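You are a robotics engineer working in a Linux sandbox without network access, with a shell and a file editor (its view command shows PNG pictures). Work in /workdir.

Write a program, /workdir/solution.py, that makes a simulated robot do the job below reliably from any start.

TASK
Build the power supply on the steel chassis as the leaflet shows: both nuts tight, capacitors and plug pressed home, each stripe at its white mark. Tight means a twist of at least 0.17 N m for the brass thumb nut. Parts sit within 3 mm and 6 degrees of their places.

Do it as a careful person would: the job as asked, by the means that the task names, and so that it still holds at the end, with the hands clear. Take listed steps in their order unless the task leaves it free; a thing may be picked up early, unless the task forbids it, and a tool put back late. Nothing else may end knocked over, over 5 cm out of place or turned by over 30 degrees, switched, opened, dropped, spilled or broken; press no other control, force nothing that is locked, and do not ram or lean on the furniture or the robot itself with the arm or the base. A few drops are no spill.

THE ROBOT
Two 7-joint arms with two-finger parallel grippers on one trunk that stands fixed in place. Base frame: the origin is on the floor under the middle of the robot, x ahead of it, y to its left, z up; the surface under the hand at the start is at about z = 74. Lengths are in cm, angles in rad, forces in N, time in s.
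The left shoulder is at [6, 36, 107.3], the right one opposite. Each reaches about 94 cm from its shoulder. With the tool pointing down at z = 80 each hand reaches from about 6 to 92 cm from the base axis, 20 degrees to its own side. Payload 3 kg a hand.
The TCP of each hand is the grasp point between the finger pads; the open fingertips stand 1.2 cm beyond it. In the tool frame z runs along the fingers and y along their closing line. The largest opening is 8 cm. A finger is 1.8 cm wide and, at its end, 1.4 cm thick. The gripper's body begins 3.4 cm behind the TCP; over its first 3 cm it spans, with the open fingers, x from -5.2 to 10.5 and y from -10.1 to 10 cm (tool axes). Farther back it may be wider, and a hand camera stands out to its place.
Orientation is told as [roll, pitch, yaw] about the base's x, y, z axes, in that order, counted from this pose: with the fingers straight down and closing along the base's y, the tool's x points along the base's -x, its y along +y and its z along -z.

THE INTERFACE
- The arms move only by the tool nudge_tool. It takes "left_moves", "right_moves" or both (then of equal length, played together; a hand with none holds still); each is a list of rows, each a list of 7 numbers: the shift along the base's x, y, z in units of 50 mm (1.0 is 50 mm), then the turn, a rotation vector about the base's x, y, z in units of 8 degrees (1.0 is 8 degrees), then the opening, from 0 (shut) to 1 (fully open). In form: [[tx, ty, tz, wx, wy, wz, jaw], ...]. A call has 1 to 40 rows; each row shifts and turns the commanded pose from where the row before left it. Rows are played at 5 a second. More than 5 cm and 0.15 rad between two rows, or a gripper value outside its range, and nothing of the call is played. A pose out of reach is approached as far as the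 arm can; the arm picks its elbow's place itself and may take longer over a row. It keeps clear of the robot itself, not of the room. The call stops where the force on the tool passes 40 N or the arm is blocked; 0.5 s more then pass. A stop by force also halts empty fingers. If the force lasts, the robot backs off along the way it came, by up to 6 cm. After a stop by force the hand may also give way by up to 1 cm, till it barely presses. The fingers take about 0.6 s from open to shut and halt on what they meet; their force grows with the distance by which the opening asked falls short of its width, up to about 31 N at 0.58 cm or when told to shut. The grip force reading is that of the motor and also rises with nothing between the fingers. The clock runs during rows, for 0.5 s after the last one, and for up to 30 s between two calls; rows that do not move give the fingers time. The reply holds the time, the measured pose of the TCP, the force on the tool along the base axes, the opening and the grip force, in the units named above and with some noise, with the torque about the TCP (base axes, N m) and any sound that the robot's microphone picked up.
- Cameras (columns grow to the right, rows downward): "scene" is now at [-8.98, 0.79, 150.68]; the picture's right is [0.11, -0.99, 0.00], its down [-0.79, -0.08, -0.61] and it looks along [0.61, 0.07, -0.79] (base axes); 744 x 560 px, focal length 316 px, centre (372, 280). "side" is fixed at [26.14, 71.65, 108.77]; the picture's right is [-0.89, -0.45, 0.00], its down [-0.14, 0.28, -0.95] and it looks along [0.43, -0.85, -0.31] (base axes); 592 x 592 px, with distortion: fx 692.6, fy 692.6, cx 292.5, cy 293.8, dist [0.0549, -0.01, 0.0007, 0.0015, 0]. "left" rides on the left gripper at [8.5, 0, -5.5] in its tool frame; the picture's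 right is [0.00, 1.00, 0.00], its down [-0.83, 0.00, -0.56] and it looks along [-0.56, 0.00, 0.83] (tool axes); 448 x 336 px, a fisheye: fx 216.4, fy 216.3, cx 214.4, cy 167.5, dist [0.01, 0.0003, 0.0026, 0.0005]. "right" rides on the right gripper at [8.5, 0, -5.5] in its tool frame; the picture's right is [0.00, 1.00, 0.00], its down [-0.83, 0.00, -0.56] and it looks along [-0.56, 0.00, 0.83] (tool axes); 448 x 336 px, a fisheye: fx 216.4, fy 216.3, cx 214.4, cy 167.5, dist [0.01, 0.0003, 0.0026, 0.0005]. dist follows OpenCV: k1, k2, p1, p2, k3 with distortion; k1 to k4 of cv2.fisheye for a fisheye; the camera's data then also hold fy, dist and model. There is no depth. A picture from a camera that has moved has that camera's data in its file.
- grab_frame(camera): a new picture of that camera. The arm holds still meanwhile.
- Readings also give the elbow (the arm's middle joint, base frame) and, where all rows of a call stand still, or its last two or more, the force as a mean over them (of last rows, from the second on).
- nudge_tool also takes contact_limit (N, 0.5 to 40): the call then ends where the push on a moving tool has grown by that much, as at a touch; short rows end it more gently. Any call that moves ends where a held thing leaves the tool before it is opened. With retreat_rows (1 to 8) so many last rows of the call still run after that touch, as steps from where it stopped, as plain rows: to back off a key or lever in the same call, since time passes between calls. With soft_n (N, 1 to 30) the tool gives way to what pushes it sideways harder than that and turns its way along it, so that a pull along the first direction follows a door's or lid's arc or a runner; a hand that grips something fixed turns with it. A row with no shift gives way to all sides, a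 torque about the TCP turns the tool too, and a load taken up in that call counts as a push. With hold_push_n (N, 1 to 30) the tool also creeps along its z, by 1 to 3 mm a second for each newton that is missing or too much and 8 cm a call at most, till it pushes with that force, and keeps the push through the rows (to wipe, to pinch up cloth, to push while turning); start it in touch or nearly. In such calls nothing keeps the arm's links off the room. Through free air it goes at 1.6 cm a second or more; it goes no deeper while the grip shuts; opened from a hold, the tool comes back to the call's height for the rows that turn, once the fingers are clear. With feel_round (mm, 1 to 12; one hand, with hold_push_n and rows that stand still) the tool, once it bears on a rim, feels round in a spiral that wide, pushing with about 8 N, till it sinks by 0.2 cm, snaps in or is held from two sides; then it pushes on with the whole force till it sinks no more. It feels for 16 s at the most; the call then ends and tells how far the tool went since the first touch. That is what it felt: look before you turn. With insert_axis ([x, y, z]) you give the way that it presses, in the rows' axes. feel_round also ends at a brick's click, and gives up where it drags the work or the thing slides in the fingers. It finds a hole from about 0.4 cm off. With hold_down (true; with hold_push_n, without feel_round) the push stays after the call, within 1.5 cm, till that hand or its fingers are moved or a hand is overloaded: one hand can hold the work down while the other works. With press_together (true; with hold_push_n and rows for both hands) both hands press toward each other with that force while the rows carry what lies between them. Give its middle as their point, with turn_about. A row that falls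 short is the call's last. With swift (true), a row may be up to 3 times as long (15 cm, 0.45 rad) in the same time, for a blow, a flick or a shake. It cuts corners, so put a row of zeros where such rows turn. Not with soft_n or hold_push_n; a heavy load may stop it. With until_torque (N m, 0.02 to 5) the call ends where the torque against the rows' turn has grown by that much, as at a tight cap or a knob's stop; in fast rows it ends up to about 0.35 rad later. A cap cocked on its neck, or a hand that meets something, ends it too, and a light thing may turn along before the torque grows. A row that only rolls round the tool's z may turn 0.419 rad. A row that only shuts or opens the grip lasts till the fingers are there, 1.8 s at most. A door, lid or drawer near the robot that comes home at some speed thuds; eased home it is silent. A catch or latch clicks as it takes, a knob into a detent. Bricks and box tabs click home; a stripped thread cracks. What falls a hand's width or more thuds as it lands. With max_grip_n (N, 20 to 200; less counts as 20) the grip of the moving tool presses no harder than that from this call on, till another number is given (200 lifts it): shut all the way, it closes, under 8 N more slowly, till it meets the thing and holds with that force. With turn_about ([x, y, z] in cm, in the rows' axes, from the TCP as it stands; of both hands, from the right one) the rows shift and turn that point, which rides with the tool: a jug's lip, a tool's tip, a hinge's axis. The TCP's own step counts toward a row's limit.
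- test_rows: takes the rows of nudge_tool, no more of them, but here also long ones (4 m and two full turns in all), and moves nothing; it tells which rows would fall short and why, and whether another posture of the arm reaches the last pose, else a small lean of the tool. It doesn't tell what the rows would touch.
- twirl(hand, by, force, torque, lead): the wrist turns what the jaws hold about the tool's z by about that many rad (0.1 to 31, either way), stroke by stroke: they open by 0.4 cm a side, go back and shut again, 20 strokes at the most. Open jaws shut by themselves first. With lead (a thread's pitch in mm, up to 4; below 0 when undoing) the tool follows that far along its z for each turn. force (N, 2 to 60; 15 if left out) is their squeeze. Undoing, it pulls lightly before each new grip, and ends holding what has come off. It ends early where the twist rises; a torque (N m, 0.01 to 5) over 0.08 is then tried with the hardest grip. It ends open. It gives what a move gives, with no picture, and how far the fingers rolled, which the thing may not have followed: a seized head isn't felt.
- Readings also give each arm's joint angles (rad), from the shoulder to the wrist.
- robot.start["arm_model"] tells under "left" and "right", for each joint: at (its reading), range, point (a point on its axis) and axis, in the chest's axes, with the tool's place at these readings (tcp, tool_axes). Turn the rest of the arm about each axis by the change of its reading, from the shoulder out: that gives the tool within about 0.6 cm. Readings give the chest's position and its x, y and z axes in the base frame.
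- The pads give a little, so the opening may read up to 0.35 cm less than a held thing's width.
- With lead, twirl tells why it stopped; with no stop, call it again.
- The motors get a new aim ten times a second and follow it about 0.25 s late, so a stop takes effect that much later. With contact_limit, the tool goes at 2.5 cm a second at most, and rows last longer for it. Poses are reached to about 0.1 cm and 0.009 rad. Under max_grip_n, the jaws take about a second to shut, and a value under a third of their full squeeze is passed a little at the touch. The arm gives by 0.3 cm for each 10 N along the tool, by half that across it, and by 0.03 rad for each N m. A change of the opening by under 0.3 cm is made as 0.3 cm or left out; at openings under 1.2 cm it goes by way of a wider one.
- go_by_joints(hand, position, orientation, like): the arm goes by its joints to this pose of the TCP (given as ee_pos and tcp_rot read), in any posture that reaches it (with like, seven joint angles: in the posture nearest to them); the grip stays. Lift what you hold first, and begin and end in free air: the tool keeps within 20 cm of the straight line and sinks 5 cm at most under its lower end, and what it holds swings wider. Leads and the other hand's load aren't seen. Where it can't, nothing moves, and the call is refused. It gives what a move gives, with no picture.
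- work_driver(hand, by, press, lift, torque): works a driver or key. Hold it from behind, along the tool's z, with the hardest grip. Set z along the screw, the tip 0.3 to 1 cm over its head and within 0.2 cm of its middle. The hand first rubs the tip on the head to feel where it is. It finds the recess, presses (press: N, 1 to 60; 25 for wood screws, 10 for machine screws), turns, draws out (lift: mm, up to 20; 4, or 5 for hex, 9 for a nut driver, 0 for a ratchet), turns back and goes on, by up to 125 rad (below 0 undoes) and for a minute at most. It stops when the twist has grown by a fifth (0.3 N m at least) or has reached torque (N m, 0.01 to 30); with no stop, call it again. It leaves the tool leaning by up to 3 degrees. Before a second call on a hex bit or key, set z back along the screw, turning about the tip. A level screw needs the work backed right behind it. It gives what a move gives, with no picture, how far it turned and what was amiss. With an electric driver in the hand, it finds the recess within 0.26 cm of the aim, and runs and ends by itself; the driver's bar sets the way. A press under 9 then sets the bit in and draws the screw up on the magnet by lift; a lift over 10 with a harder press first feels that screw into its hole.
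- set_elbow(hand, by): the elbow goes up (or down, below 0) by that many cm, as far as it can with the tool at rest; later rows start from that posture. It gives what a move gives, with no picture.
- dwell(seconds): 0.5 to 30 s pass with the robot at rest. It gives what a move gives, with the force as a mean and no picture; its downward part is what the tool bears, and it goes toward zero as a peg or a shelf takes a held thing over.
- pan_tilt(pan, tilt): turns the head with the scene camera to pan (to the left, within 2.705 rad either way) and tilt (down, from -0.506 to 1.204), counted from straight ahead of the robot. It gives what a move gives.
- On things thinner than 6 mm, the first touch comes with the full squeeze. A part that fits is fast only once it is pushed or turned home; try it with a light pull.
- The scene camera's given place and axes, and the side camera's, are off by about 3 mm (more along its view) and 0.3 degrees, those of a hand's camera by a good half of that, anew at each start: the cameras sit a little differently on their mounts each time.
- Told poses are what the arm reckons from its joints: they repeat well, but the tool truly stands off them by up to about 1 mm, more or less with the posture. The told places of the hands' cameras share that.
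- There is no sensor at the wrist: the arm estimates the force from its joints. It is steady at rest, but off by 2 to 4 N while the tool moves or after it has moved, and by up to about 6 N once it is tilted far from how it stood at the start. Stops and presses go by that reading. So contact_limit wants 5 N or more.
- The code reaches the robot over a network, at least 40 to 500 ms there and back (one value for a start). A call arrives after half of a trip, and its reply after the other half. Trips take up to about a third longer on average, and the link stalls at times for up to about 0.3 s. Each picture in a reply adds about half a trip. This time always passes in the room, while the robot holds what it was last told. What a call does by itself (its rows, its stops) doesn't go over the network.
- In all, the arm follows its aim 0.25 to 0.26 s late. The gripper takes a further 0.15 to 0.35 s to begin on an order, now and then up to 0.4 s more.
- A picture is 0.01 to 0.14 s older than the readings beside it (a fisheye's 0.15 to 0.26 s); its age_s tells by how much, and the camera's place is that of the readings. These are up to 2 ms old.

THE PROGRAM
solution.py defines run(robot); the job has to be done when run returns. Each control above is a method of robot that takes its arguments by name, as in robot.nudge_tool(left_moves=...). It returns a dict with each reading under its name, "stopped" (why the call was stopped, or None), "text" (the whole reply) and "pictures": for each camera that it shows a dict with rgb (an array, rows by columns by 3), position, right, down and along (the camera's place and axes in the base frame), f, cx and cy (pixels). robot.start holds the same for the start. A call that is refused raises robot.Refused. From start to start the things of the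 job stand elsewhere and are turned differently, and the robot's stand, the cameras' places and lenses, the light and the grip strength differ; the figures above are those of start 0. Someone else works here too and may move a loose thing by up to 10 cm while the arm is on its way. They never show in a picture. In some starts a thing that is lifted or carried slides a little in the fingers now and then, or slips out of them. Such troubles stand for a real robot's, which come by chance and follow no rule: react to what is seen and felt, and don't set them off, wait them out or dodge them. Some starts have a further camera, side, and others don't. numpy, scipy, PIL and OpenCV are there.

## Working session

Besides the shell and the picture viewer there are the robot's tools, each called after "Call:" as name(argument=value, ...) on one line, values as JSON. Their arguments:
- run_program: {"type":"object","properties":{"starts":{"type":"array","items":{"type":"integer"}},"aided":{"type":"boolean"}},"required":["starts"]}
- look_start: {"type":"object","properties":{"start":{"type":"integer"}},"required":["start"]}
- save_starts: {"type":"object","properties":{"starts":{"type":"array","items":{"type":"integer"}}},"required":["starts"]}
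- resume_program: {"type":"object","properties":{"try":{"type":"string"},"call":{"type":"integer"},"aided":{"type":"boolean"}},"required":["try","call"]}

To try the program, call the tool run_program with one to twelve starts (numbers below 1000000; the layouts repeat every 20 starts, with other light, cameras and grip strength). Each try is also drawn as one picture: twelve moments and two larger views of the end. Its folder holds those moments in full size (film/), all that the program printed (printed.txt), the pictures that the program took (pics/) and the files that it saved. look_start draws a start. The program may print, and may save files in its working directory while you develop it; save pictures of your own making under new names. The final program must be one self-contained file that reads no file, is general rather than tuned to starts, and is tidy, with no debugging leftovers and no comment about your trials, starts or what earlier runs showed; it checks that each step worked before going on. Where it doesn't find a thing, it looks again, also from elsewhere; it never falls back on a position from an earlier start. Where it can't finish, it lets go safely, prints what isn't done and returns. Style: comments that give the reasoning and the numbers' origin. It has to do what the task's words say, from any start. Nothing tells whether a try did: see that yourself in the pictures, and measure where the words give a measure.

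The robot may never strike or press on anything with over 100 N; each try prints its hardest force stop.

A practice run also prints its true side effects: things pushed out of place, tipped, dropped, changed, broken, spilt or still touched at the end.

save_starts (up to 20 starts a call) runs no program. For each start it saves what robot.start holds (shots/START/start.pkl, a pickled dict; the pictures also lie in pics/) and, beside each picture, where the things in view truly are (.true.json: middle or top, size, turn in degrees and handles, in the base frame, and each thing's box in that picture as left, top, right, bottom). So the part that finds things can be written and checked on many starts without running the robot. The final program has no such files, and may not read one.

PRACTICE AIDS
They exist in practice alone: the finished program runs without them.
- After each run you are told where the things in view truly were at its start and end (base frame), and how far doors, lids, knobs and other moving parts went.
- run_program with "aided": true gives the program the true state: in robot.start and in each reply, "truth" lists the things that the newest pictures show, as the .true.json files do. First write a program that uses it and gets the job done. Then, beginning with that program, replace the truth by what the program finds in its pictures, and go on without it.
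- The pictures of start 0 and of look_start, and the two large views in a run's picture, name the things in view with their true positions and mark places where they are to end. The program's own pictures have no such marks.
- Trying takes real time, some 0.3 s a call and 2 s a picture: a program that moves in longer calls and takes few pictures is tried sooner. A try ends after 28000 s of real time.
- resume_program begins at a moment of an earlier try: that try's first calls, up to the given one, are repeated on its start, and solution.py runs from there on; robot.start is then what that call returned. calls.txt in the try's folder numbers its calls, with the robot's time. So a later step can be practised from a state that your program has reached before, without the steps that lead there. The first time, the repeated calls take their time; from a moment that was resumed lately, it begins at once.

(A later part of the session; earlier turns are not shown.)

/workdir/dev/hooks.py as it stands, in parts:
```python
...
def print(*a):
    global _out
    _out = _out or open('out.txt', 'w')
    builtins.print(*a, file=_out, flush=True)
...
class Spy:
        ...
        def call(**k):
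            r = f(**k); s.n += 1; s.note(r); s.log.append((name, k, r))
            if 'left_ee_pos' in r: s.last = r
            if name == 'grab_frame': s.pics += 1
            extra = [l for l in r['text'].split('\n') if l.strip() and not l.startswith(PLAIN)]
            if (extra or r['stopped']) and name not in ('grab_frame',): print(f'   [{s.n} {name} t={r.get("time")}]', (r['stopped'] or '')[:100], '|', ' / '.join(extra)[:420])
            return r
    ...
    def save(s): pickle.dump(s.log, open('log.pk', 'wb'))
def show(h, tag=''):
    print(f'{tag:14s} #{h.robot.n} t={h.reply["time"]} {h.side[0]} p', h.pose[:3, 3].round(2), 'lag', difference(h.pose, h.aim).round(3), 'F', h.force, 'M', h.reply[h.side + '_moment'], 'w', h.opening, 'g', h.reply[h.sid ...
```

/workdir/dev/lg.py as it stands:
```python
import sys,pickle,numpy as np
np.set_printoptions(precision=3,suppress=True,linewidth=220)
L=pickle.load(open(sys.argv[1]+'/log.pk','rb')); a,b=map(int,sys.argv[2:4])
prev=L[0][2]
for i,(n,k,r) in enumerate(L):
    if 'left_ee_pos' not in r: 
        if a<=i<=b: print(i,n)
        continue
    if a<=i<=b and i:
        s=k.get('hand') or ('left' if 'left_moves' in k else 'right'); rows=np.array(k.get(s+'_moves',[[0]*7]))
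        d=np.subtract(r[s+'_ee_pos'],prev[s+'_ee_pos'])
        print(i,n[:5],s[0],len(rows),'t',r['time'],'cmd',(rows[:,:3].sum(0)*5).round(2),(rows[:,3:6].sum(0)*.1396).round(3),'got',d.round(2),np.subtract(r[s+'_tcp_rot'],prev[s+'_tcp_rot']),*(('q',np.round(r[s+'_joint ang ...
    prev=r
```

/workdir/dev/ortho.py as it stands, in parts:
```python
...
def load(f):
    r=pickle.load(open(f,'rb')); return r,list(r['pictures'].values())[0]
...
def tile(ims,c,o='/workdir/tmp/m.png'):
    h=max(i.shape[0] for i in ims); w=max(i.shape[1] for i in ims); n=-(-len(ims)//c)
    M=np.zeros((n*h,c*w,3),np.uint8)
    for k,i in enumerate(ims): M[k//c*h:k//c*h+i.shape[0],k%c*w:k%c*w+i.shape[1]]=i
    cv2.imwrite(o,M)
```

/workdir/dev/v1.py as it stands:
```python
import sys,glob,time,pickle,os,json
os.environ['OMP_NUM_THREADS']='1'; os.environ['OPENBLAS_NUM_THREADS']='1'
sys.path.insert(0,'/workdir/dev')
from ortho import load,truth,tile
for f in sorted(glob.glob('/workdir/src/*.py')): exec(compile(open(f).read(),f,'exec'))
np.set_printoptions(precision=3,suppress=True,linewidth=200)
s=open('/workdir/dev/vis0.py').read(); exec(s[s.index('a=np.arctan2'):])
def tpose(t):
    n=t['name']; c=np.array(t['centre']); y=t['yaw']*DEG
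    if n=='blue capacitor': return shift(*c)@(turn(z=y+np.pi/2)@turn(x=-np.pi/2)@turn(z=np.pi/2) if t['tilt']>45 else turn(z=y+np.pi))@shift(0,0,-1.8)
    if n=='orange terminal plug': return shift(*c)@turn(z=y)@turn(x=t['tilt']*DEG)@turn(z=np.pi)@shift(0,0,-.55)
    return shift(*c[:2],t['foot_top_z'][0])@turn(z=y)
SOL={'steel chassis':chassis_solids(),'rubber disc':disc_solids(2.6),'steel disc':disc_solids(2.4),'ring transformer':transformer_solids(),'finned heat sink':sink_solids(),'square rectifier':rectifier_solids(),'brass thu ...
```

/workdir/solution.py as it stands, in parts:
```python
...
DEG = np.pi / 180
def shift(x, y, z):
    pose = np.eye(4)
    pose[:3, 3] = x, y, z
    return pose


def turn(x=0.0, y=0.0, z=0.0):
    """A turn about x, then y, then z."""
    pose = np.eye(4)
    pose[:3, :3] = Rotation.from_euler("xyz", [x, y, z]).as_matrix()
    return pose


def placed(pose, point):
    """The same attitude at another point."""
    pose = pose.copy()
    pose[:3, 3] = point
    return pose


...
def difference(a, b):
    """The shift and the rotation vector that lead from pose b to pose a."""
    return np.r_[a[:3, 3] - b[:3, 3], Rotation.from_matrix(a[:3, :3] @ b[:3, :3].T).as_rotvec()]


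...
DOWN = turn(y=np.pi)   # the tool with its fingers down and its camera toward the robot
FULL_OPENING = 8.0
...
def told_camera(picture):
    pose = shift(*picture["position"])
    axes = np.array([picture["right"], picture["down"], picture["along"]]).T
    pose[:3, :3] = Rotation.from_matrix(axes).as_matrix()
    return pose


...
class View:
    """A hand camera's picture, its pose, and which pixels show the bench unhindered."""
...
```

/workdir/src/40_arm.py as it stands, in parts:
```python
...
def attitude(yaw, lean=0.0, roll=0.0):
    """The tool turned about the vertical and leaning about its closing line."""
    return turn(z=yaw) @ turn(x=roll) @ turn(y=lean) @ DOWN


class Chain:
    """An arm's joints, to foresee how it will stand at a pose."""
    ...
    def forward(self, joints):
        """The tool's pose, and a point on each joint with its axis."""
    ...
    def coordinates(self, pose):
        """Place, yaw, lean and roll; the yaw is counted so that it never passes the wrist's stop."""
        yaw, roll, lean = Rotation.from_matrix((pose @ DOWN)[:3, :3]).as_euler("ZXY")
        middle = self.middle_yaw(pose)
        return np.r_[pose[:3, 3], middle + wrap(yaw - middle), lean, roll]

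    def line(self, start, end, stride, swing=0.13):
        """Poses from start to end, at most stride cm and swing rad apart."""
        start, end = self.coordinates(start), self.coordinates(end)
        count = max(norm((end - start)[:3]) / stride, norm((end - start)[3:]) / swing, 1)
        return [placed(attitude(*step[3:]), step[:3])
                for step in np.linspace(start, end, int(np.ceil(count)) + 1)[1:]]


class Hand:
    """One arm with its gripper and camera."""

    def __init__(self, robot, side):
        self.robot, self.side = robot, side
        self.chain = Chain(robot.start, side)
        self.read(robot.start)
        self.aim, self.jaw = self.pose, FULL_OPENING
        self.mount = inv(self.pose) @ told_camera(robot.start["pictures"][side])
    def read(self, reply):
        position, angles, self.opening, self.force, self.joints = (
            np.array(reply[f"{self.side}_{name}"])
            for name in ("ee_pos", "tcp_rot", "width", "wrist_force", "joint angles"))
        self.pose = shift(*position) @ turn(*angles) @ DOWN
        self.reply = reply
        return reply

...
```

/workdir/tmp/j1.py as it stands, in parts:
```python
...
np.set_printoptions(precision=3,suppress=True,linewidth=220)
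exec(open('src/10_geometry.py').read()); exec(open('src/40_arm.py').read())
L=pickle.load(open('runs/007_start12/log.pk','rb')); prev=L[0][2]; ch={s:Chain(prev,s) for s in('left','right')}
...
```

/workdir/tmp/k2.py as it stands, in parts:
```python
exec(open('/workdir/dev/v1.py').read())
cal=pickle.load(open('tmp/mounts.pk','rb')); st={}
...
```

```bash
cd /workdir && python3 dev/lg.py runs/010_start2 55 85; cat dev/ortho.py; sed -n '/a=np.arctan2/,$p' dev/vis0.py; ls runs/005_start0 | head -80; ls shots shots/0
```

```text
55 nudge r 1 t 76.4 cmd [-0.06  0.04  0.  ] [0. 0. 0.] got [-0.04  0.03  0.  ] [-0.002  0.     0.001] p [41.25, -2.87, 75.3] F [-0.4, 3.2, 1.0] w 5.2  
56 nudge r 1 t 77.1 cmd [-0.03  0.02  0.  ] [0. 0. 0.] got [-0.13  0.08 -0.01] [0. 0. 0.] p [41.12, -2.79, 75.29] F [-0.5, 2.7, 0.5] w 5.2  
57 nudge r 1 t 77.9 cmd [ 0.07 -0.04  0.  ] [0. 0. 0.] got [ 0.12 -0.1  -0.01] [ 0.001  0.    -0.001] p [41.24, -2.89, 75.28] F [-1.4, 2.4, 1.6] w 5.2  
58 nudge r 1 t 78.6 cmd [-0.02  0.04  0.  ] [0. 0. 0.] got [-0.01  0.    0.  ] [-0.001  0.     0.001] p [41.23, -2.89, 75.28] F [-1.5, 2.4, 1.5] w 5.2  
59 nudge r 1 t 79.4 cmd [-0.01  0.04  0.  ] [0. 0. 0.] got [0.01 0.1  0.03] [0. 0. 0.] p [41.24, -2.79, 75.31] F [-1.0, 2.5, 1.0] w 5.2  
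60 nudge r 2 t 80.9 cmd [0. 0. 0.] [0. 0. 0.] got [0. 0. 0.] [0.001 0.    0.   ] p [41.24, -2.79, 75.31] F [-0.9, 2.4, 1.0] w 2.82  {'max_grip_n': 200}
61 nudge r 2 t 81.9 cmd [0. 0. 0.] [0. 0. 0.] got [0. 0. 0.] [0. 0. 0.] p [41.24, -2.79, 75.31] F [-1.1, 2.4, 1.0] w 2.82  
62 grab_frame
63 nudge r 3 t 83.2 cmd [0.  0.  1.5] [ 0. -0.  0.] got [-0.01 -0.01  1.53] [-0.001  0.     0.   ] p [41.23, -2.8, 76.84] F [-0.7, 3.7, 0.6] w 1.81  
64 nudge r 4 t 84.6 cmd [ 0.    0.   11.23] [ 0. -0. -0.] got [-0.04 -0.02 11.16] [0. 0. 0.] p [41.19, -2.82, 88.0] F [1.4, 2.8, -0.7] w 1.81  
65 nudge r 10 t 87.2 cmd [10.89  6.78 -7.78] [0.003 0.002 0.751] got [10.89  6.82 -7.65] [0.003 0.005 0.751] p [52.08, 4.0, 80.35] F [0.7, 1.3, 4.2] w 1.81  
66 grab_frame
67 nudge r 3 t 88.5 cmd [ 0.    0.15 -1.2 ] [ 0.068  0.    -0.003] got [ 0.03  0.01 -1.29] [ 0.002 -0.069 -0.002] p [52.11, 4.01, 79.06] F [1.4, 0.7, -0.3] w 1.83  
68 nudge r 1 t 89.3 cmd [-0.06  0.1   0.  ] [0. 0. 0.] got [ 0.    0.01 -0.01] [0. 0. 0.] p [52.11, 4.02, 79.05] F [1.5, 0.3, 0.4] w 1.83  
69 nudge r 1 t 90.0 cmd [-0.06  0.09  0.  ] [0. 0. 0.] got [ 0.    0.   -0.02] [ 0.     0.001 -0.001] p [52.11, 4.02, 79.03] F [1.1, -1.6, 0.9] w 1.83  
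70 nudge r 1 t 90.8 cmd [-0.06  0.09  0.  ] [0. 0. 0.] got [-0.03  0.15 -0.03] [-0.001 -0.001 -0.001] p [52.08, 4.17, 79.0] F [3.6, -0.1, -0.3] w 1.83  
71 nudge r 1 t 91.5 cmd [-0.04 -0.03  0.  ] [0. 0. 0.] got [0. 0. 0.] [0. 0. 0.] p [52.08, 4.17, 79.0] F [3.4, -0.2, 0.4] w 1.83  
72 nudge r 1 t 92.3 cmd [-0.04 -0.03  0.  ] [0. 0. 0.] got [0. 0. 0.] [0. 0. 0.] p [52.08, 4.17, 79.0] F [3.3, -0.2, 0.3] w 1.83  
73 nudge r 1 t 93.0 cmd [-0.04 -0.03  0.  ] [0. 0. 0.] got [-0.1   0.01  0.02] [-0.001 -0.002  0.   ] p [51.98, 4.18, 79.02] F [4.4, -0.2, 0.1] w 1.81  
74 nudge r 1 t 93.8 cmd [ 0.04 -0.04  0.  ] [0. 0. 0.] got [ 0.    0.   -0.01] [0. 0. 0.] p [51.98, 4.18, 79.01] F [4.3, -0.3, -0.1] w 1.81  
75 nudge r 1 t 94.6 cmd [ 0.04 -0.04  0.  ] [0. 0. 0.] got [-0.01 -0.01  0.02] [ 0.002 -0.002  0.002] p [51.97, 4.17, 79.03] F [3.2, 1.5, -1.4] w 1.81  
76 grab_frame
77 nudge r 15 t 96.3 cmd [ 0.    0.   -2.19] [ 0. -0. -0.] got [-0.01 -0.03 -0.35] [-0.004  0.     0.   ] p [51.96, 4.14, 78.68] F [4.0, 1.7, 0.2] w 1.81 STOP {'contact_limit': 6}
78 nudge r 5 t 113.3 cmd [0. 0. 0.] [0. 0. 0.] got [-0.72  0.01 -0.09] [ 0.002 -0.005 -0.01 ] p [51.24, 4.15, 78.59] F [-1.3, -4.1, 10.4] w 1.81  {'hold_push_n': 8, 'feel_round': 4}
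79 grab_frame
80 nudge r 2 t 115.4 cmd [0. 0. 0.] [0. 0. 0.] got [0.   0.01 0.  ] [0. 0. 0.] p [51.24, 4.16, 78.59] F [1.0, 1.7, -0.2] w 3.81  
81 nudge r 8 t 117.6 cmd [0. 0. 7.] [0. 0. 0.] got [-0.05  0.08  6.66] [0.006 0.001 0.007] p [51.19, 4.24, 85.25] F [0.0, 4.0, 0.8] w 3.81  
82 grab_frame
83 set_e r 1 t 119.2 cmd [0 0 0] [0. 0. 0.] got [ 0.    0.02 -0.02] [0. 0. 0.] p [51.19, 4.26, 85.23] F [-0.6, 3.8, 0.5] w 3.81  {'hand': 'right', 'by': 30}
84 nudge r 16 t 122.9 cmd [-10.79 -17.56  -4.76] [-0.054  0.041 -1.557] got [-10.82 -17.54  -4.75] [-0.013  0.076 -1.562] p [40.37, -13.28, 80.48] F [0.4, 3.2, 0.8] w 4.91  
85 grab_frame
import sys; sys.path.insert(0,'/workdir/dev')
from base import *
def load(f):
    r=pickle.load(open(f,'rb')); return r,list(r['pictures'].values())[0]
def proj(p,X):
    M=np.array([p['right'],p['down'],p['along']]); c=(X-p['position'])@M.T
    r=np.hypot(c[...,0],c[...,1])+1e-9; t=np.arctan2(r,c[...,2]); k=p['dist']
    td=t*(1+k[0]*t**2+k[1]*t**4+k[2]*t**6+k[3]*t**8)
    return np.stack([p['cx']+p['f']*td*c[...,0]/r,p['cy']+p['fy']*td*c[...,1]/r],-1)
def plane(p,o,ex,ey,w,h,s=60,grid=True):
    u,v=np.meshgrid((np.arange(int(w*s))-w*s/2)/s,-(np.arange(int(h*s))-h*s/2)/s)
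    uv=proj(p,np.array(o)+u[...,None]*np.array(ex)+v[...,None]*np.array(ey)).astype(np.float32)
    im=cv2.remap(p['rgb'][...,::-1].copy(),uv[...,0],uv[...,1],cv2.INTER_CUBIC)
    if grid:
        for a in np.arange(-int(w),int(w)+1)/2:
            for b in np.arange(-int(h),int(h)+1)/2:
                x,y=int(round(w*s/2+a*s)),int(round(h*s/2-b*s))
                cv2.circle(im,(x,y),3 if a==b==0 else 1 if a%1==0 and b%1==0 else 0,(0,0,255) if a%1==0 and b%1==0 else (0,255,255),-1)
    return im
def truth(r,name,near=None):
    c=[t for t in r['truth'] if name in t['name'] and ('block' not in t['name'] or name=='block') and 'banana' not in t['name']]
    if near is not None: c.sort(key=lambda t:np.linalg.norm(np.array(t['centre'][:2])-near[:2]))
    return c[0]
def tile(ims,c,o='/workdir/tmp/m.png'):
    h=max(i.shape[0] for i in ims); w=max(i.shape[1] for i in ims); n=-(-len(ims)//c)
    M=np.zeros((n*h,c*w,3),np.uint8)
    for k,i in enumerate(ims): M[k//c*h:k//c*h+i.shape[0],k%c*w:k%c*w+i.shape[1]]=i
    cv2.imwrite(o,M)
a=np.arctan2(8.5,12.5)
MOUNT=shift(8.5,0,-5.5); MOUNT[:3,:3]=np.array([[0,1,0],[-np.cos(a),0,-np.sin(a)],[-np.sin(a),0,np.cos(a)]]).T
def toolof(r):
    T=shift(*r['p']); T[:3,:3]=r['R']; return T
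def overlay(v,solids,pose,s=3,crop=True,size=None):
    u,w=np.meshgrid((np.arange(448*s)+.5)/s-.5,(np.arange(336*s)+.5)/s-.5)
    im=cv2.resize(v.rgb[...,::-1],None,fx=s,fy=s,interpolation=cv2.INTER_CUBIC)
    m=cv2.resize(v.clear.astype(np.uint8),None,fx=s,fy=s,interpolation=cv2.INTER_NEAREST)
    if crop:
        px=v.pixels(apply(pose,list(product(*np.linspace(*bounds(solids),3).T))))
        lo,hi=px.min(0)-12,px.max(0)+12
        if size: c=(lo+hi)/2; lo,hi=c-size/2,c+size/2
        x0,y0=np.clip(lo*s,0,[446*s,334*s]).astype(int); x1,y1=np.maximum((hi*s).astype(int),[x0+4,y0+4]); c=np.s_[y0:y1,x0:x1]; u,w,im,m=u[c],w[c],im[c],m[c]
    f=cast(solids,pose,v.camera,v.lens.rays(u,w))[0].reshape(u.shape)
    e=(f!=np.roll(f,1,0))|(f!=np.roll(f,1,1)); im=np.clip(im,0,255).copy()
    im[e]=im[e]*.4+np.array([0,255,255])*.6
    im[(m!=np.roll(m,1,0))|(m!=np.roll(m,1,1))]=(0,0,255)
    return im.astype(np.uint8)[::-1,::-1].copy()
def shape_step(fn,par,free,items,delta=0.03,spread=(1,1,1,.1,.1,.1)):
    """items: [view(s), pose]; one joint GN step on shape, poses eliminated"""
    n=len(free); H=np.eye(n)/0.2**2; b=np.zeros(n); keep=[]
    for it in items:
        views,pose=it[:2]; A=np.zeros((n+6,n+6)); g=np.zeros(n+6)
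        for v in views:
            S=fn(**par); pa=Patch(v,S,pose,1)
            if not pa.usable: continue
            sh,_=pa.shares(S,pose); col=pa.colours(sh)
            def draw(S,pose):
                s=pa.shares(S,pose)[0]; return sum(x[...,None]*col.get(k,base) for k,x in s.items())
            base=sum(x[...,None]*col[k] for k,x in sh.items())
            ax,dn=slopes(base); miss=pa.rgb-base; edge=dot(ax,ax)+dot(dn,dn)
            w=pa.clear/4/(blurred(edge,1.5)+9+4*blurred(dot(miss,miss),1.5)); use=(blurred(edge,1)>2)&(w>0)
            J=[]
            for k in free:
                d=min(delta,abs(par[k])*.4) if 0<abs(par[k])<.08 else delta
                J.append(((draw(fn(**{**par,k:par[k]+d}),pose)-draw(fn(**{**par,k:par[k]-d}),pose))/(2*d))[use].ravel())
            size=np.abs(bounds(S)).max()
            for i in range(6):
                d=np.eye(6)[i]*(delta if i<3 else delta/size*1.5)
                J.append(((draw(S,stepped(pose,d))-draw(S,stepped(pose,-d)))/(2*d[i]))[use].ravel())
            J=np.array(J,float); W=np.repeat(w[use],3)
            A+=(J*W)@J.T; g+=(J*W)@miss[use].ravel()
        Pi=np.diag(1/np.square(it[3] if len(it)>3 else spread)); A[n:,n:]+=Pi
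        if len(it)>2: g[n:]-=Pi@difference(pose,it[2])
        Ci=inv(A[n:,n:]); H+=A[:n,:n]-A[:n,n:]@Ci@A[n:,:n]; b+=g[:n]-A[:n,n:]@Ci@g[n:]; keep.append((Ci,A[n:,:n],g[n:]))
    ds=np.clip(np.linalg.solve(H,b)*1.3,-.15,.15)
    for k,d in zip(free,ds): par[k]=round(float(par[k]+d),4)
    for it,(Ci,B,g) in zip(items,keep): it[1]=stepped(it[1],Ci@(g*1.3-B@ds))
    return ds,np.sqrt(np.diag(inv(H)))
block_r6.pkl
cal_l0.pkl
cal_l1.pkl
cal_l2.pkl
cal_l3.pkl
cal_l4.pkl
cal_l5.pkl
cal_r0.pkl
cal_r1.pkl
cal_r2.pkl
cal_r3.pkl
cal_r4.pkl
cal_r5.pkl
calls.txt
capacitor_r3.pkl
capacitor_r4.pkl
disc_l0.pkl
disc_l1.pkl
disc_l2.pkl
film
film.png
nut_r1.pkl
nut_r2.pkl
pics
plug_r5.pkl
printed.txt
rectifier_l4.pkl
sink_r0.pkl
solution.py
survey_l0.pkl
survey_l1.pkl
survey_l4.pkl
survey_l5.pkl
survey_r0.pkl
survey_r1.pkl
survey_r2.pkl
survey_r3.pkl
transformer_l3.pkl
v
shots:
0
1
10
11
12
13
14
15
16
17
18
19
2
3
4
5
6
7
8
9

shots/0:
pics
start.pkl
```

View /workdir/start0/pics/000_scene.png

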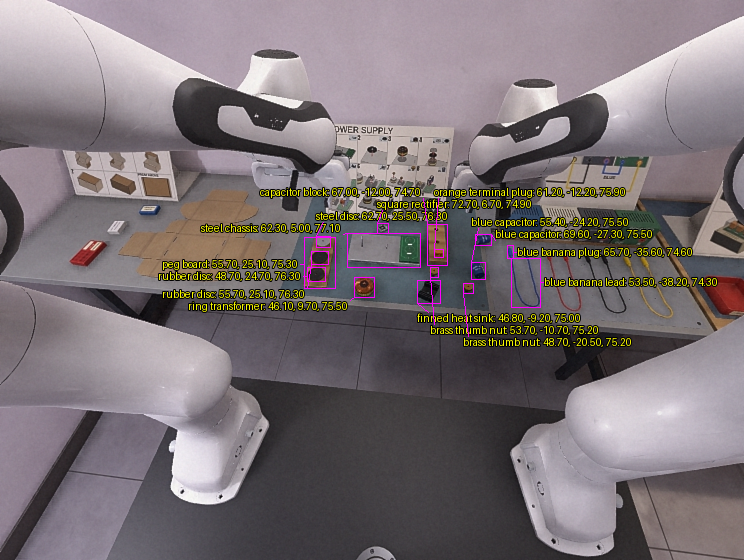

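```bash
cd /workdir && cat > dev/lp.py <<'E'
# lp.py RUN call... : montage of the pictures of these calls
import sys,pickle,cv2,numpy as np,argparse
a=argparse.ArgumentParser(); a.add_argument('run'); a.add_argument('n',nargs='+'); a.add_argument('-c',type=int,default=3); a.add_argument('-s',type=float,default=1); a.add_argument('-b',default='')
a=a.parse_args()
L=pickle.load(open(a.run+'/log.pk','rb')); ims=[]; ns=[]
for n in a.n:
    if ':' in n: ns+=list(range(*map(int,n.split(':'))))
    else: ns.append(int(n))
for i in ns:
    if i>=len(L): break
    for k,p in (L[i][2].get('pictures') or {}).items():
        im=p['rgb'][::-1,::-1,::-1] if k in('left','right') else p['rgb'][...,::-1]
        if a.b:
            x0,y0,x1,y1=map(int,a.b.split(',')); im=im[y0:y1,x0:x1]
        im=cv2.resize(im,None,fx=a.s,fy=a.s,interpolation=cv2.INTER_CUBIC if a.s>=1 else cv2.INTER_AREA)
        cv2.putText(im,f'{i}{k[0]}',(3,14),0,0.45,(0,255,255),1); ims.append(im)
h=max(i.shape[0] for i in ims); w=max(i.shape[1] for i in ims); c=min(a.c,len(ims)); n=-(-len(ims)//c)
M=np.zeros((n*h,c*w,3),np.uint8)
for k,i in enumerate(ims): M[k//c*h:k//c*h+i.shape[0],k%c*w:k%c*w+i.shape[1]]=i
cv2.imwrite('/workdir/tmp/m.png',M)
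E
python3 dev/lp.py runs/010_start2 45:84 -b 124,60,324,260 -s 2
```

```text
(no output)
```

View /workdir/tmp/m.png

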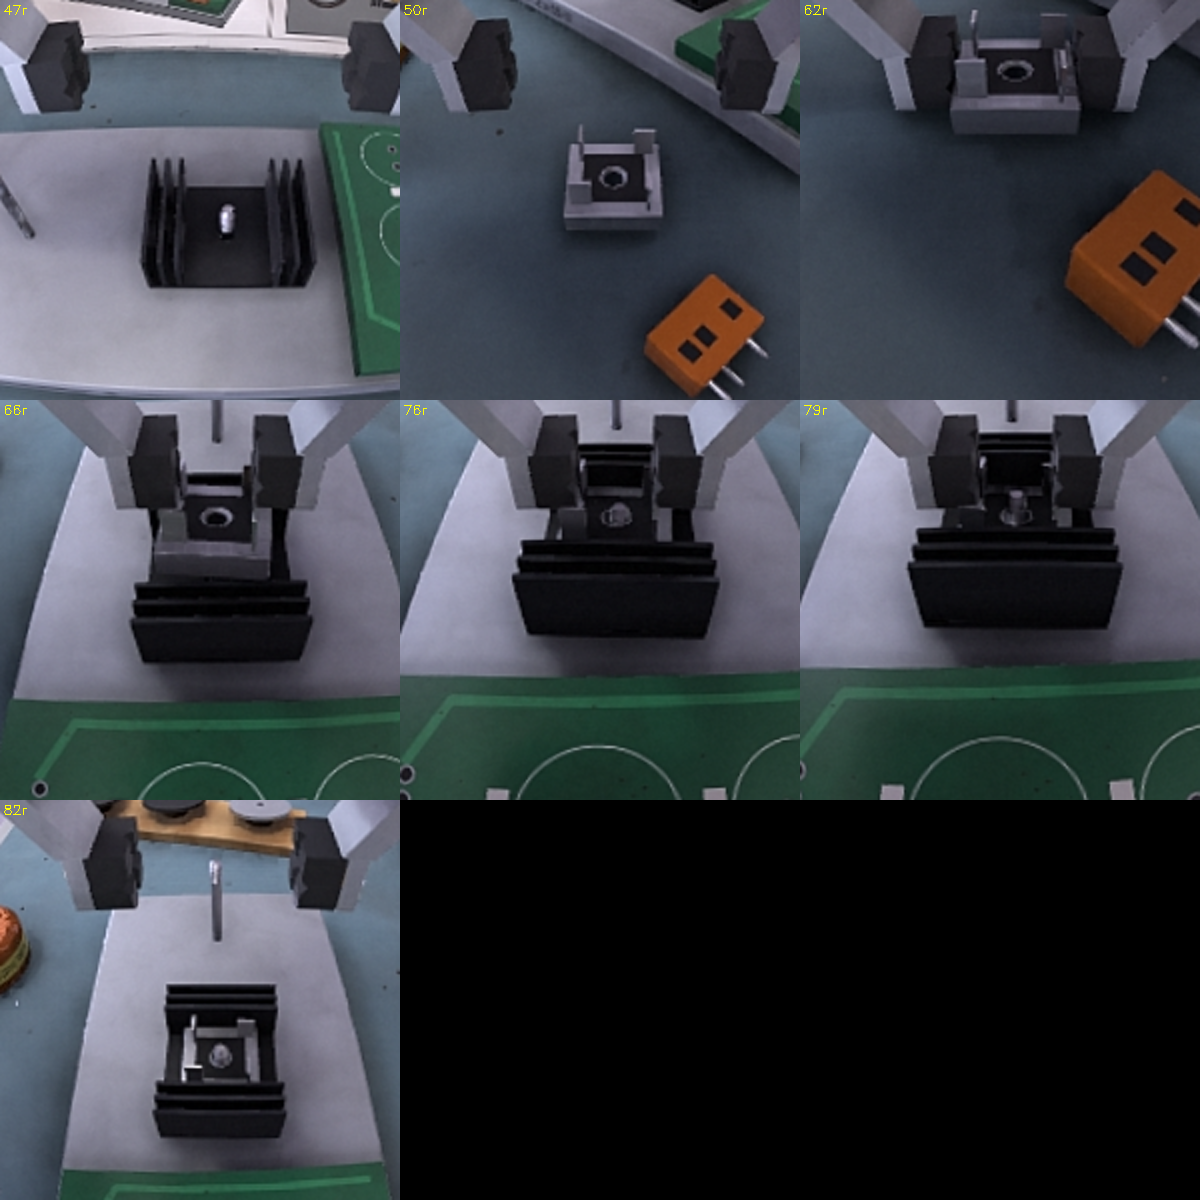

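```bash
cd /workdir && cat > tmp/o2.py <<'E'
exec(open('/workdir/dev/v1.py').read())
ims=[]
for k in range(20):
    s=pickle.load(open(f'shots/{k}/start.pkl','rb')); p=s['pictures']['scene']
    sc=3.0
    Y,X=np.meshgrid(np.arange(55,-62,-1/sc),np.arange(98,22,-1/sc))
    P=np.stack([X,Y,np.full_like(X,74)],-1)-p['position']; c=P@np.array([p['right'],p['down'],p['along']]).T
    u=(p['cx']+p['f']*c[...,0]/c[...,2]).astype(np.float32); v=(p['cy']+p['f']*c[...,1]/c[...,2]).astype(np.float32)
    im=cv2.remap(p['rgb'][...,::-1].copy(),u,v,cv2.INTER_CUBIC); cv2.putText(im,str(k),(3,im.shape[0]-5),0,.6,(0,255,255),2); ims.append(im)
tile(ims,4)
t=json.load(open(glob.glob('shots/0/pics/*scene*.true.json')[0])); print(type(t)); 
for u in (t if isinstance(t,list) else t['things']): print(u['name'],u['centre'],u.get('size'),u.get('yaw'),u.get('foot_top_z'))
E
python3 tmp/o2.py
```

```text
<class 'dict'>
steel chassis [62.3, 5.0, 77.1] [23.0, 12.0, 6.2] -90.0 [74.0, 80.2]
rubber disc [48.7, 24.7, 76.3] [5.2, 5.2, 0.3] 93.0 [76.2, 76.5]
rubber disc [55.7, 25.1, 76.3] [5.2, 5.2, 0.3] 93.0 [76.2, 76.5]
steel disc [62.7, 25.5, 76.3] [4.8, 4.8, 0.3] 93.0 [76.2, 76.5]
ring transformer [46.1, 9.7, 75.5] [5.8, 5.8, 3.0] 179.0 [74.0, 77.0]
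finned heat sink [46.8, -9.2, 75.0] [5.7, 4.4, 2.1] -24.0 [74.0, 76.1]
square rectifier [72.7, 6.7, 74.9] [2.9, 2.9, 1.8] -143.0 [74.0, 75.8]
brass thumb nut [53.7, -10.7, 75.2] [2.5, 2.5, 2.4] -25.0 [74.0, 76.4]
brass thumb nut [48.7, -20.5, 75.2] [2.5, 2.5, 2.4] 108.0 [74.0, 76.4]
blue capacitor [69.6, -27.3, 75.5] [3.0, 3.0, 4.8] -69.0 [74.0, 77.0]
blue capacitor [55.4, -24.2, 75.5] [3.0, 3.0, 4.8] -167.0 [74.0, 77.0]
orange terminal plug [61.2, -12.2, 75.9] [2.4, 1.4, 2.5] 92.0 [74.7, 77.2]
capacitor block [67.0, -12.0, 74.7] [5.6, 17.0, 1.4] -88.0 [74.0, 75.4]
blue banana plug [65.7, -35.6, 74.6] [1.2, 1.2, 5.6] 90.0 [74.0, 75.2]
blue banana lead [53.5, -38.2, 74.3] None None None
peg board [55.7, 25.1, 75.3] [7.0, 21.0, 2.6] -87.0 [74.0, 76.6]
```

View /workdir/tmp/m.png

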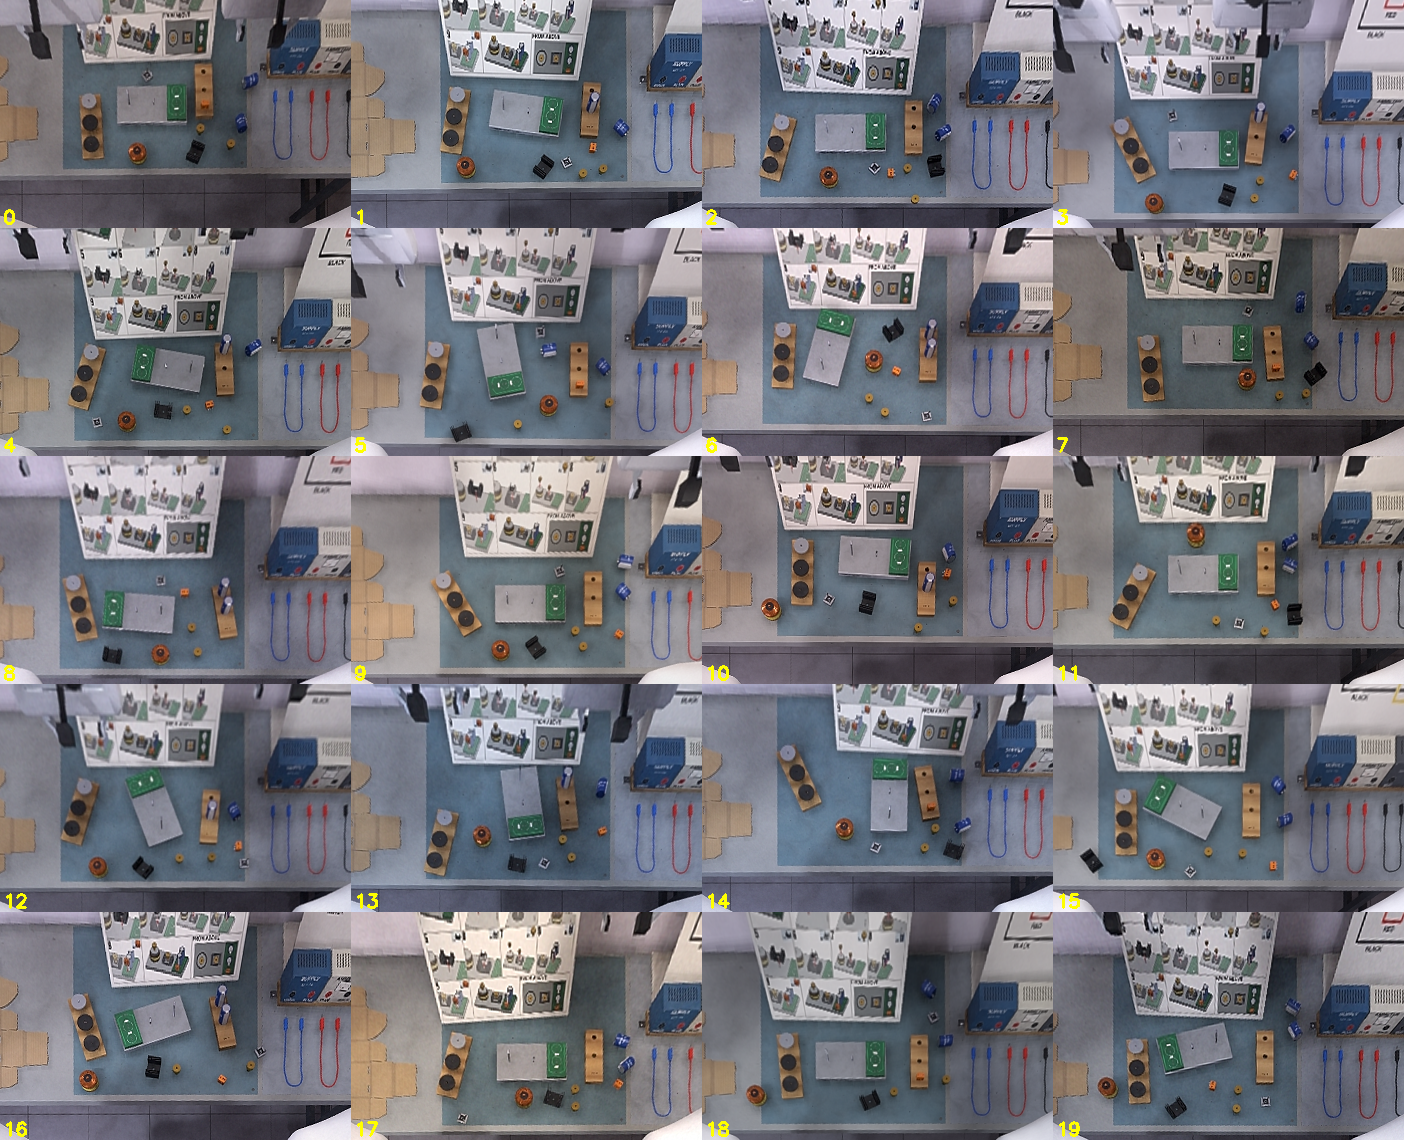

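```bash
cd /workdir && python3 - <<'E'
s=open('src/40_arm.py').read()
i=s.index('class Hand:')
s=s[:i]+'''class Setback(Exception):
    """A step went wrong in a way that a new look and another try may mend."""


class Hand:
    """One arm with its gripper and camera."""

    ROW_UNITS = np.array([5] * 3 + [8 * DEG] * 3)

    def __init__(self, robot, side):
        self.robot, self.side = robot, side
        self.chain = Chain(robot.start, side)
        self.read(robot.start)
        self.jaw = FULL_OPENING
        self.mount = inv(self.pose) @ told_camera(robot.start["pictures"][side])

    def read(self, reply):
        position, angles, self.force, self.moment, self.joints = (
            np.array(reply[f"{self.side}_{name}"])
            for name in ("ee_pos", "tcp_rot", "wrist_force", "moment", "joint angles"))
        self.pose = shift(*position) @ turn(*angles) @ DOWN
        self.opening = reply[f"{self.side}_width"]
        self.reply = reply
        return reply["stopped"]

    def play(self, poses, **options):
        """Pass through the poses, a row for each. Gives why it stopped early, or None."""
        for first in range(0, len(poses), 40):
            way = [self.pose, *poses[first:first + 40]]
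            rows = [[*(difference(b, a) / self.ROW_UNITS).round(5).tolist(), self.jaw / FULL_OPENING]
                    for a, b in zip(way, way[1:])]
            stopped = self.read(self.robot.nudge_tool(**{f"{self.side}_moves": rows}, **options))
            if stopped:
                return stopped
        return None

    def move(self, *targets, stride=3.0, **options):
        """Go straight from target to target; a last row stands still, so that the arm is at rest."""
        poses = [self.pose]
        for target in targets:
            poses += self.chain.line(poses[-1], target, stride)
        return self.play(poses[1:] + poses[-1:], **options)

    def stand(self, rows=2, **options):
        return self.play([self.pose] * rows, **options)

    def set_jaws(self, opening, **options):
        self.jaw = float(np.clip(opening, 0, FULL_OPENING))
        self.stand(3, **options)

    def look(self):
        picture = self.robot.grab_frame(camera=self.side)["pictures"][self.side]
        return View(picture, self.pose, self.mount, self.opening)
'''
open('src/40_arm.py','w').write(s)
h=open('dev/hooks.py').read().replace("'lag', difference(h.pose, h.aim).round(3), ","")
open('dev/hooks.py','w').write(h)
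E
cat > dev/x5.py <<'E'
def run(robot):
    robot = Spy(robot); h = Hand(robot, 'left'); h.jaw = 3.0
    try:
        for lean, roll in [(0, 0), (40, 0), (45, 0), (50, 0), (55, 0), (60, 0), (65, 0), (50, 8), (50, -8), (0, 20), (0, -20), (0, 15)]:
            T = placed(attitude(np.pi / 2, lean * DEG, roll * DEG), [45, 24, 81])
            if lean == roll == 0: h.move(placed(T, [45, 24, 90]))
            h.move(T, stride=1.5)
            s = h.move(shift(0, 0, -3) @ T, stride=.4, contact_limit=7) or h.move(shift(0, 0, -6.2) @ T, stride=.1, contact_limit=6)
            print('TOUCH', lean, roll, h.pose[2, 3] - 74, h.chain.coordinates(h.pose)[3:] / DEG, h.force, h.moment, h.joints, h.chain.forward(h.joints)[1][5])
            h.move(T, stride=1.5)
        print(h.chain.limits.T, h.chain.rest, h.chain.points, h.chain.axes)
    finally: robot.save()
E
cat src/[1-4]0*.py dev/hooks.py dev/x5.py > solution.py; tail -32 runs/010_start2/out.txt | cut -c1-260
```

```text
   [113 nudge_tool t=155.2] stopped in row 5 (right hand): it sank and bears again, or is held from two sides; the commanded pos | the right tool went since the first touch: [0.22, 0.2, -0.74]
felt           #113 t=155.2 r p [51.9   4.52 79.19] lag [0. 0. 0. 0. 0. 0.] F [1.8 5.6 1.9] M [-0.76, 0.27, 0.0] w 2.25 g 36.0
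  short by [ 0.22  0.15 -0.46]
   [('steel chassis', [51.3, 4.7, 77.1], -90.0, 0), ('finned heat sink', [51.3, 4.2, 76.6], -92.0, 0), ('square rectifier', [51.3, 4.2, 76.8], -92.0, 0), ('brass thumb nut', [52.0, 4.5, 77.9], -80.0, 0)]
   [115 twirl t=218.2]  | fingers rolled: 18.675 / strokes: 7
twirl          #115 t=218.2 r p [51.93  4.37 79.2 ] lag [0. 0. 0. 0. 0. 0.] F [ 1.1  1.7 -1.2] M [-0.31, 0.14, -0.19] w 3.58 g 0.0
[ 1.114  0.665 -0.386  1.967  0.457  0.565  2.066]
   [('steel chassis', [51.3, 4.7, 77.1], -90.0, 0), ('finned heat sink', [51.3, 4.2, 76.6], -89.0, 0), ('square rectifier', [51.3, 4.2, 76.8], -89.0, 0), ('brass thumb nut', [52.0, 4.4, 77.9], -72.0, 0)]
   [117 twirl t=279.6]  | fingers rolled: 15.708 / strokes: 6
twirl          #117 t=279.6 r p [51.92  4.04 79.19] lag [0. 0. 0. 0. 0. 0.] F [-1.1  3.6 -0.7] M [-0.53, 0.01, -0.12] w 3.58 g 0.1
[ 1.096  0.653 -0.368  1.988  0.45   0.536  2.07 ]
   [('steel chassis', [51.2, 4.7, 77.1], -89.0, 0), ('finned heat sink', [51.2, 4.2, 76.6], -89.0, 0), ('square rectifier', [51.2, 4.2, 76.8], -90.0, 0), ('brass thumb nut', [51.9, 4.2, 77.9], 108.0, 0)]
   [119 twirl t=340.6]  | fingers rolled: 15.708 / strokes: 6
twirl          #119 t=340.6 r p [51.76  3.87 79.3 ] lag [0. 0. 0. 0. 0. 0.] F [ 0.8  3.5 -0.3] M [-0.48, 0.18, -0.22] w 3.58 g 0.2
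[ 1.1    0.646 -0.372  1.998  0.464  0.534  2.068]
   [('steel chassis', [51.2, 4.7, 77.1], -89.0, 0), ('finned heat sink', [51.2, 4.1, 76.6], -91.0, 0), ('square rectifier', [51.1, 4.1, 76.8], -98.0, 0), ('brass thumb nut', [52.0, 4.0, 77.9], -73.0, 0)]
   [121 twirl t=401.9]  | fingers rolled: 15.708 / strokes: 6
twirl          #121 t=401.9 r p [51.66  3.67 79.45] lag [0. 0. 0. 0. 0. 0.] F [-0.6  4.1  0.7] M [-0.55, 0.12, 0.01] w 3.58 g 0.2
[ 1.138  0.651 -0.412  1.997  0.48   0.559  2.08 ]
   [('steel chassis', [51.1, 4.8, 77.1], -89.0, 0), ('finned heat sink', [51.1, 4.1, 76.6], -108.0, 0), ('square rectifier', [51.1, 4.1, 76.8], -115.0, 0), ('brass thumb nut', [51.8, 3.8, 77.9], 106.0, 0)]
   [123 nudge_tool t=404.2]  | right hand out of reach, approached as far as the arm can: row 4 (row 4: joint 7 at its end (1 is at the shoulder); short by 0.0 cm and 0.087 rad)
grip           #125 t=407.3 r p [51.7   3.59 79.39] lag [ 0.04  -0.08  -0.06  -0.039 -0.031  2.846] F [1.9 0.3 0.1] M [-0.45, 0.26, -0.22] w 2.41 g 36.0
     [0.014, 0.024, -2.107] [-0.37, 0.21, -0.14]
     [0.012, 0.025, -2.107] [-0.35, 0.26, -0.09]
     [0.012, 0.025, -2.107] [-0.35, 0.27, -0.09]
     [0.016, 0.024, -2.107] [-0.36, 0.19, -0.09]
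     [0.014, 0.03, -2.109] [-0.48, 0.09, -0.1]
     [0.014, 0.032, -2.108] [-0.61, 0.04, -0.17]
     [0.014, 0.033, -2.108] [-0.55, -0.03, -0.23]
     [0.014, 0.032, -2.108] [-0.43, -0.05, -0.24]
   [('steel chassis', [50.8, 5.0, 77.1], -89.0, 0), ('finned heat sink', [50.9, 4.3, 76.6], -108.0, 0), ('square rectifier', [50.9, 4.3, 76.8], -114.0, 0), ('brass thumb nut', [51.5, 4.3, 78.2], 106.0, 2)]
   [('steel chassis', [50.8, 5.0, 77.1], -89.0, 0), ('finned heat sink', [50.9, 4.3, 76.6], -108.0, 0), ('square rectifier', [50.9, 4.3, 76.8], -114.0, 0), ('brass thumb nut', [51.6, 4.3, 77.9], 106.0, 0)]
```

Call:
run_program(starts=[14], aided=true)

```text
start 14: the program ran to its end; ended at 135 s after 49 calls; force stops 0; side effects: none; picture: runs/011_start14/film.png
truly, at the start (base frame, cm): steel chassis middle [59.3, -7.3, 77.1], turned -1.0 degrees; rubber disc middle [59.6, 19.6, 76.3], turned 115.0 degrees; rubber disc middle [65.9, 22.6, 76.3], turned 115.0 degrees; steel disc middle [72.3, 25.5, 76.3], turned 115.0 degrees; ring transformer middle [48.2, 7.3, 75.5], turned 115.0 degrees; finned heat sink middle [42.0, -28.6, 75.0], turned -109.0 degrees; square rectifier middle [42.9, -2.9, 74.9], turned -115.0 degrees; brass thumb nut middle [41.8, -18.7, 75.2], turned 40.0 degrees; brass thumb nut middle [48.1, -22.1, 75.2], turned -167.0 degrees; blue capacitor middle [65.8, -29.6, 75.5], turned -92.0 degrees; blue capacitor middle [49.3, -30.9, 75.5], turned 115.0 degrees; orange terminal plug middle [54.8, -20.7, 75.9], turned 100.0 degrees; capacitor block middle [60.5, -19.7, 74.7], turned -80.0 degrees; peg board middle [65.9, 22.6, 75.3], turned -65.0 degrees; blue banana plug middle [60.7, -40.6, 74.6], turned 90.0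 degrees; blue banana plug middle [60.7, -45.8, 74.6], turned 90.0 degrees
truly, at the end (base frame, cm): steel chassis middle [59.3, -7.3, 77.1], turned -1.0 degrees; rubber disc middle [59.6, 19.6, 76.3], turned 115.0 degrees; rubber disc middle [65.9, 22.6, 76.3], turned 115.0 degrees; steel disc middle [72.3, 25.5, 76.3], turned 115.0 degrees; ring transformer middle [48.2, 7.3, 75.5], turned 115.0 degrees; finned heat sink middle [42.0, -28.6, 75.0], turned -109.0 degrees; square rectifier middle [42.9, -2.9, 74.9], turned -115.0 degrees; brass thumb nut middle [41.8, -18.7, 75.2], turned 40.0 degrees; brass thumb nut middle [48.1, -22.1, 75.2], turned -167.0 degrees; blue capacitor middle [65.8, -29.6, 75.5], turned -92.0 degrees; blue capacitor middle [49.3, -30.9, 75.5], turned 115.0 degrees; orange terminal plug middle [54.8, -20.7, 75.9], turned 100.0 degrees; brown mailer right inner wall middle [52.6, 42.1, 74.1], turned to 0.0 degrees (shut 90.0, open 0.0); peg board middle [65.9, 22.6, 75.3], turned -65.0 degrees; brown mailer right wall top middle [52.6, 46.0, 74.1], turned to 0.0 degrees (shut 90.0, open 0.0); capacitor block middle [60.5, -19.7, 74.7], turned -80.0 degrees
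truly, parts that move: brown mailer right inner wall turns from 90 (shut) to 0 (open) degrees: 0 at the start, 0 to 0 on the way, 0 at the end; brown mailer right wall top turns from 90 (shut) to 0 (open) degrees: 0 at the start, 0 to 0 on the way, 0 at the end
```

```bash
cd /workdir && grep -v '^   \[[0-9]* nudge' runs/011_start14/out.txt | cut -c1-230
```

```text
TOUCH 0 0 1.2399999999999949 [89.668 -0.     0.115] [ 0.8  0.8 -0.2] [0.04 0.19 0.05] [ 0.384  0.398 -0.047  2.637  0.173  0.11   1.733] [36.368 25.452 95.941]
TOUCH 40 0 1.5100000000000051 [89.782 39.935  0.   ] [ 1.   1.3 -1.5] [-0.13  0.28  0.02] [-0.185  0.447  0.314  2.513  1.374  0.571  0.347] [42.04  30.957 96.742]
TOUCH 45 0 1.5 [90.059 44.977 -0.162] [1.1 1.7 0. ] [-0.01  0.3   0.11] [-0.216  0.468  0.295  2.503  1.389  0.665  0.291] [42.358 32.734 96.073]
TOUCH 50 0 1.4699999999999989 [90.039 49.79   0.074] [-0.1  0.9 -2.2] [-0.12  0.22  0.22] [-0.243  0.494  0.279  2.487  1.384  0.754  0.262] [42.729 34.27  95.323]
TOUCH 55 0 1.6899999999999977 [90.163 54.947 -0.066] [0.5 0.  0.8] [0.13 0.28 0.11] [-0.274  0.518  0.264  2.473  1.379  0.85   0.227] [42.968 35.944 94.602]
TOUCH 60 0 2.25 [90.139 59.875  0.259] [1.1 0.7 1.3] [0.25 0.32 0.11] [-0.304  0.536  0.251  2.461  1.36   0.942  0.215] [43.126 37.537 94.065]
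TOUCH 65 0 2.8299999999999983 [90.13  64.975 -0.242] [0.3 0.8 0.5] [0.11 0.23 0.2 ] [-0.335  0.559  0.241  2.447  1.347  1.035  0.185] [43.225 39.057 93.382]
TOUCH 50 8 1.8599999999999994 [90.165 49.952  8.112] [ 1.4  1.9 -0.3] [-0.09  0.23  0.13] [-0.218  0.496  0.243  2.456  1.243  0.813  0.48 ] [43.79  34.769 95.553]
TOUCH 50 -8 1.8599999999999994 [90.218 49.978 -7.918] [ 0.7  1.2 -0.6] [-0.07  0.31  0.07] [-0.232  0.469  0.272  2.52   1.538  0.75   0.042] [41.796 34.152 95.678]
TOUCH 0 20 2.1700000000000017 [89.939 -0.122 19.996] [0.7 0.5 0.4] [ 0.02  0.09 -0.05] [0.244 0.414 0.03  2.431 0.133 0.639 1.723] [43.91  25.337 98.606]
TOUCH 0 -20 2.1599999999999966 [ 90.028  -0.122 -19.71 ] [0.7 0.4 0.2] [0.08 0.25 0.  ] [ 0.52   0.471 -0.098  2.772  0.248 -0.422  1.77 ] [29.912 25.668 92.739]
TOUCH 0 15 1.9300000000000068 [90.126 -0.    14.782] [ 2.   2.4 -0.1] [-0.05  0.32  0.1 ] [ 0.668  0.426 -0.33   2.477  0.436  0.55   1.517] [41.798 23.615 98.16 ]
[[-2.862 -1.728 -2.862  0.105 -2.862 -0.576 -3.648]
 [ 2.862  1.728  2.862  3.037  2.862  3.124  2.077]] [ 0.206  0.259  0.077  1.889 -0.024  0.994  0.294] [[  6.    36.   107.3 ]
 [  6.    36.   107.3 ]
 [ 13.93  34.34 137.84]
 [ 21.58  32.09 135.73]
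 [ 56.76  21.66 121.72]
 [ 56.76  21.66 121.72]
 [ 65.18  19.12 111.02]] [[ 0.     0.    -1.   ]
 [ 0.204  0.979  0.   ]
 [-0.251  0.052 -0.967]
 [ 0.277  0.961 -0.02 ]
 [-0.802  0.243  0.545]
 [ 0.289  0.957  0.   ]
 [ 0.     0.     1.   ]]
```

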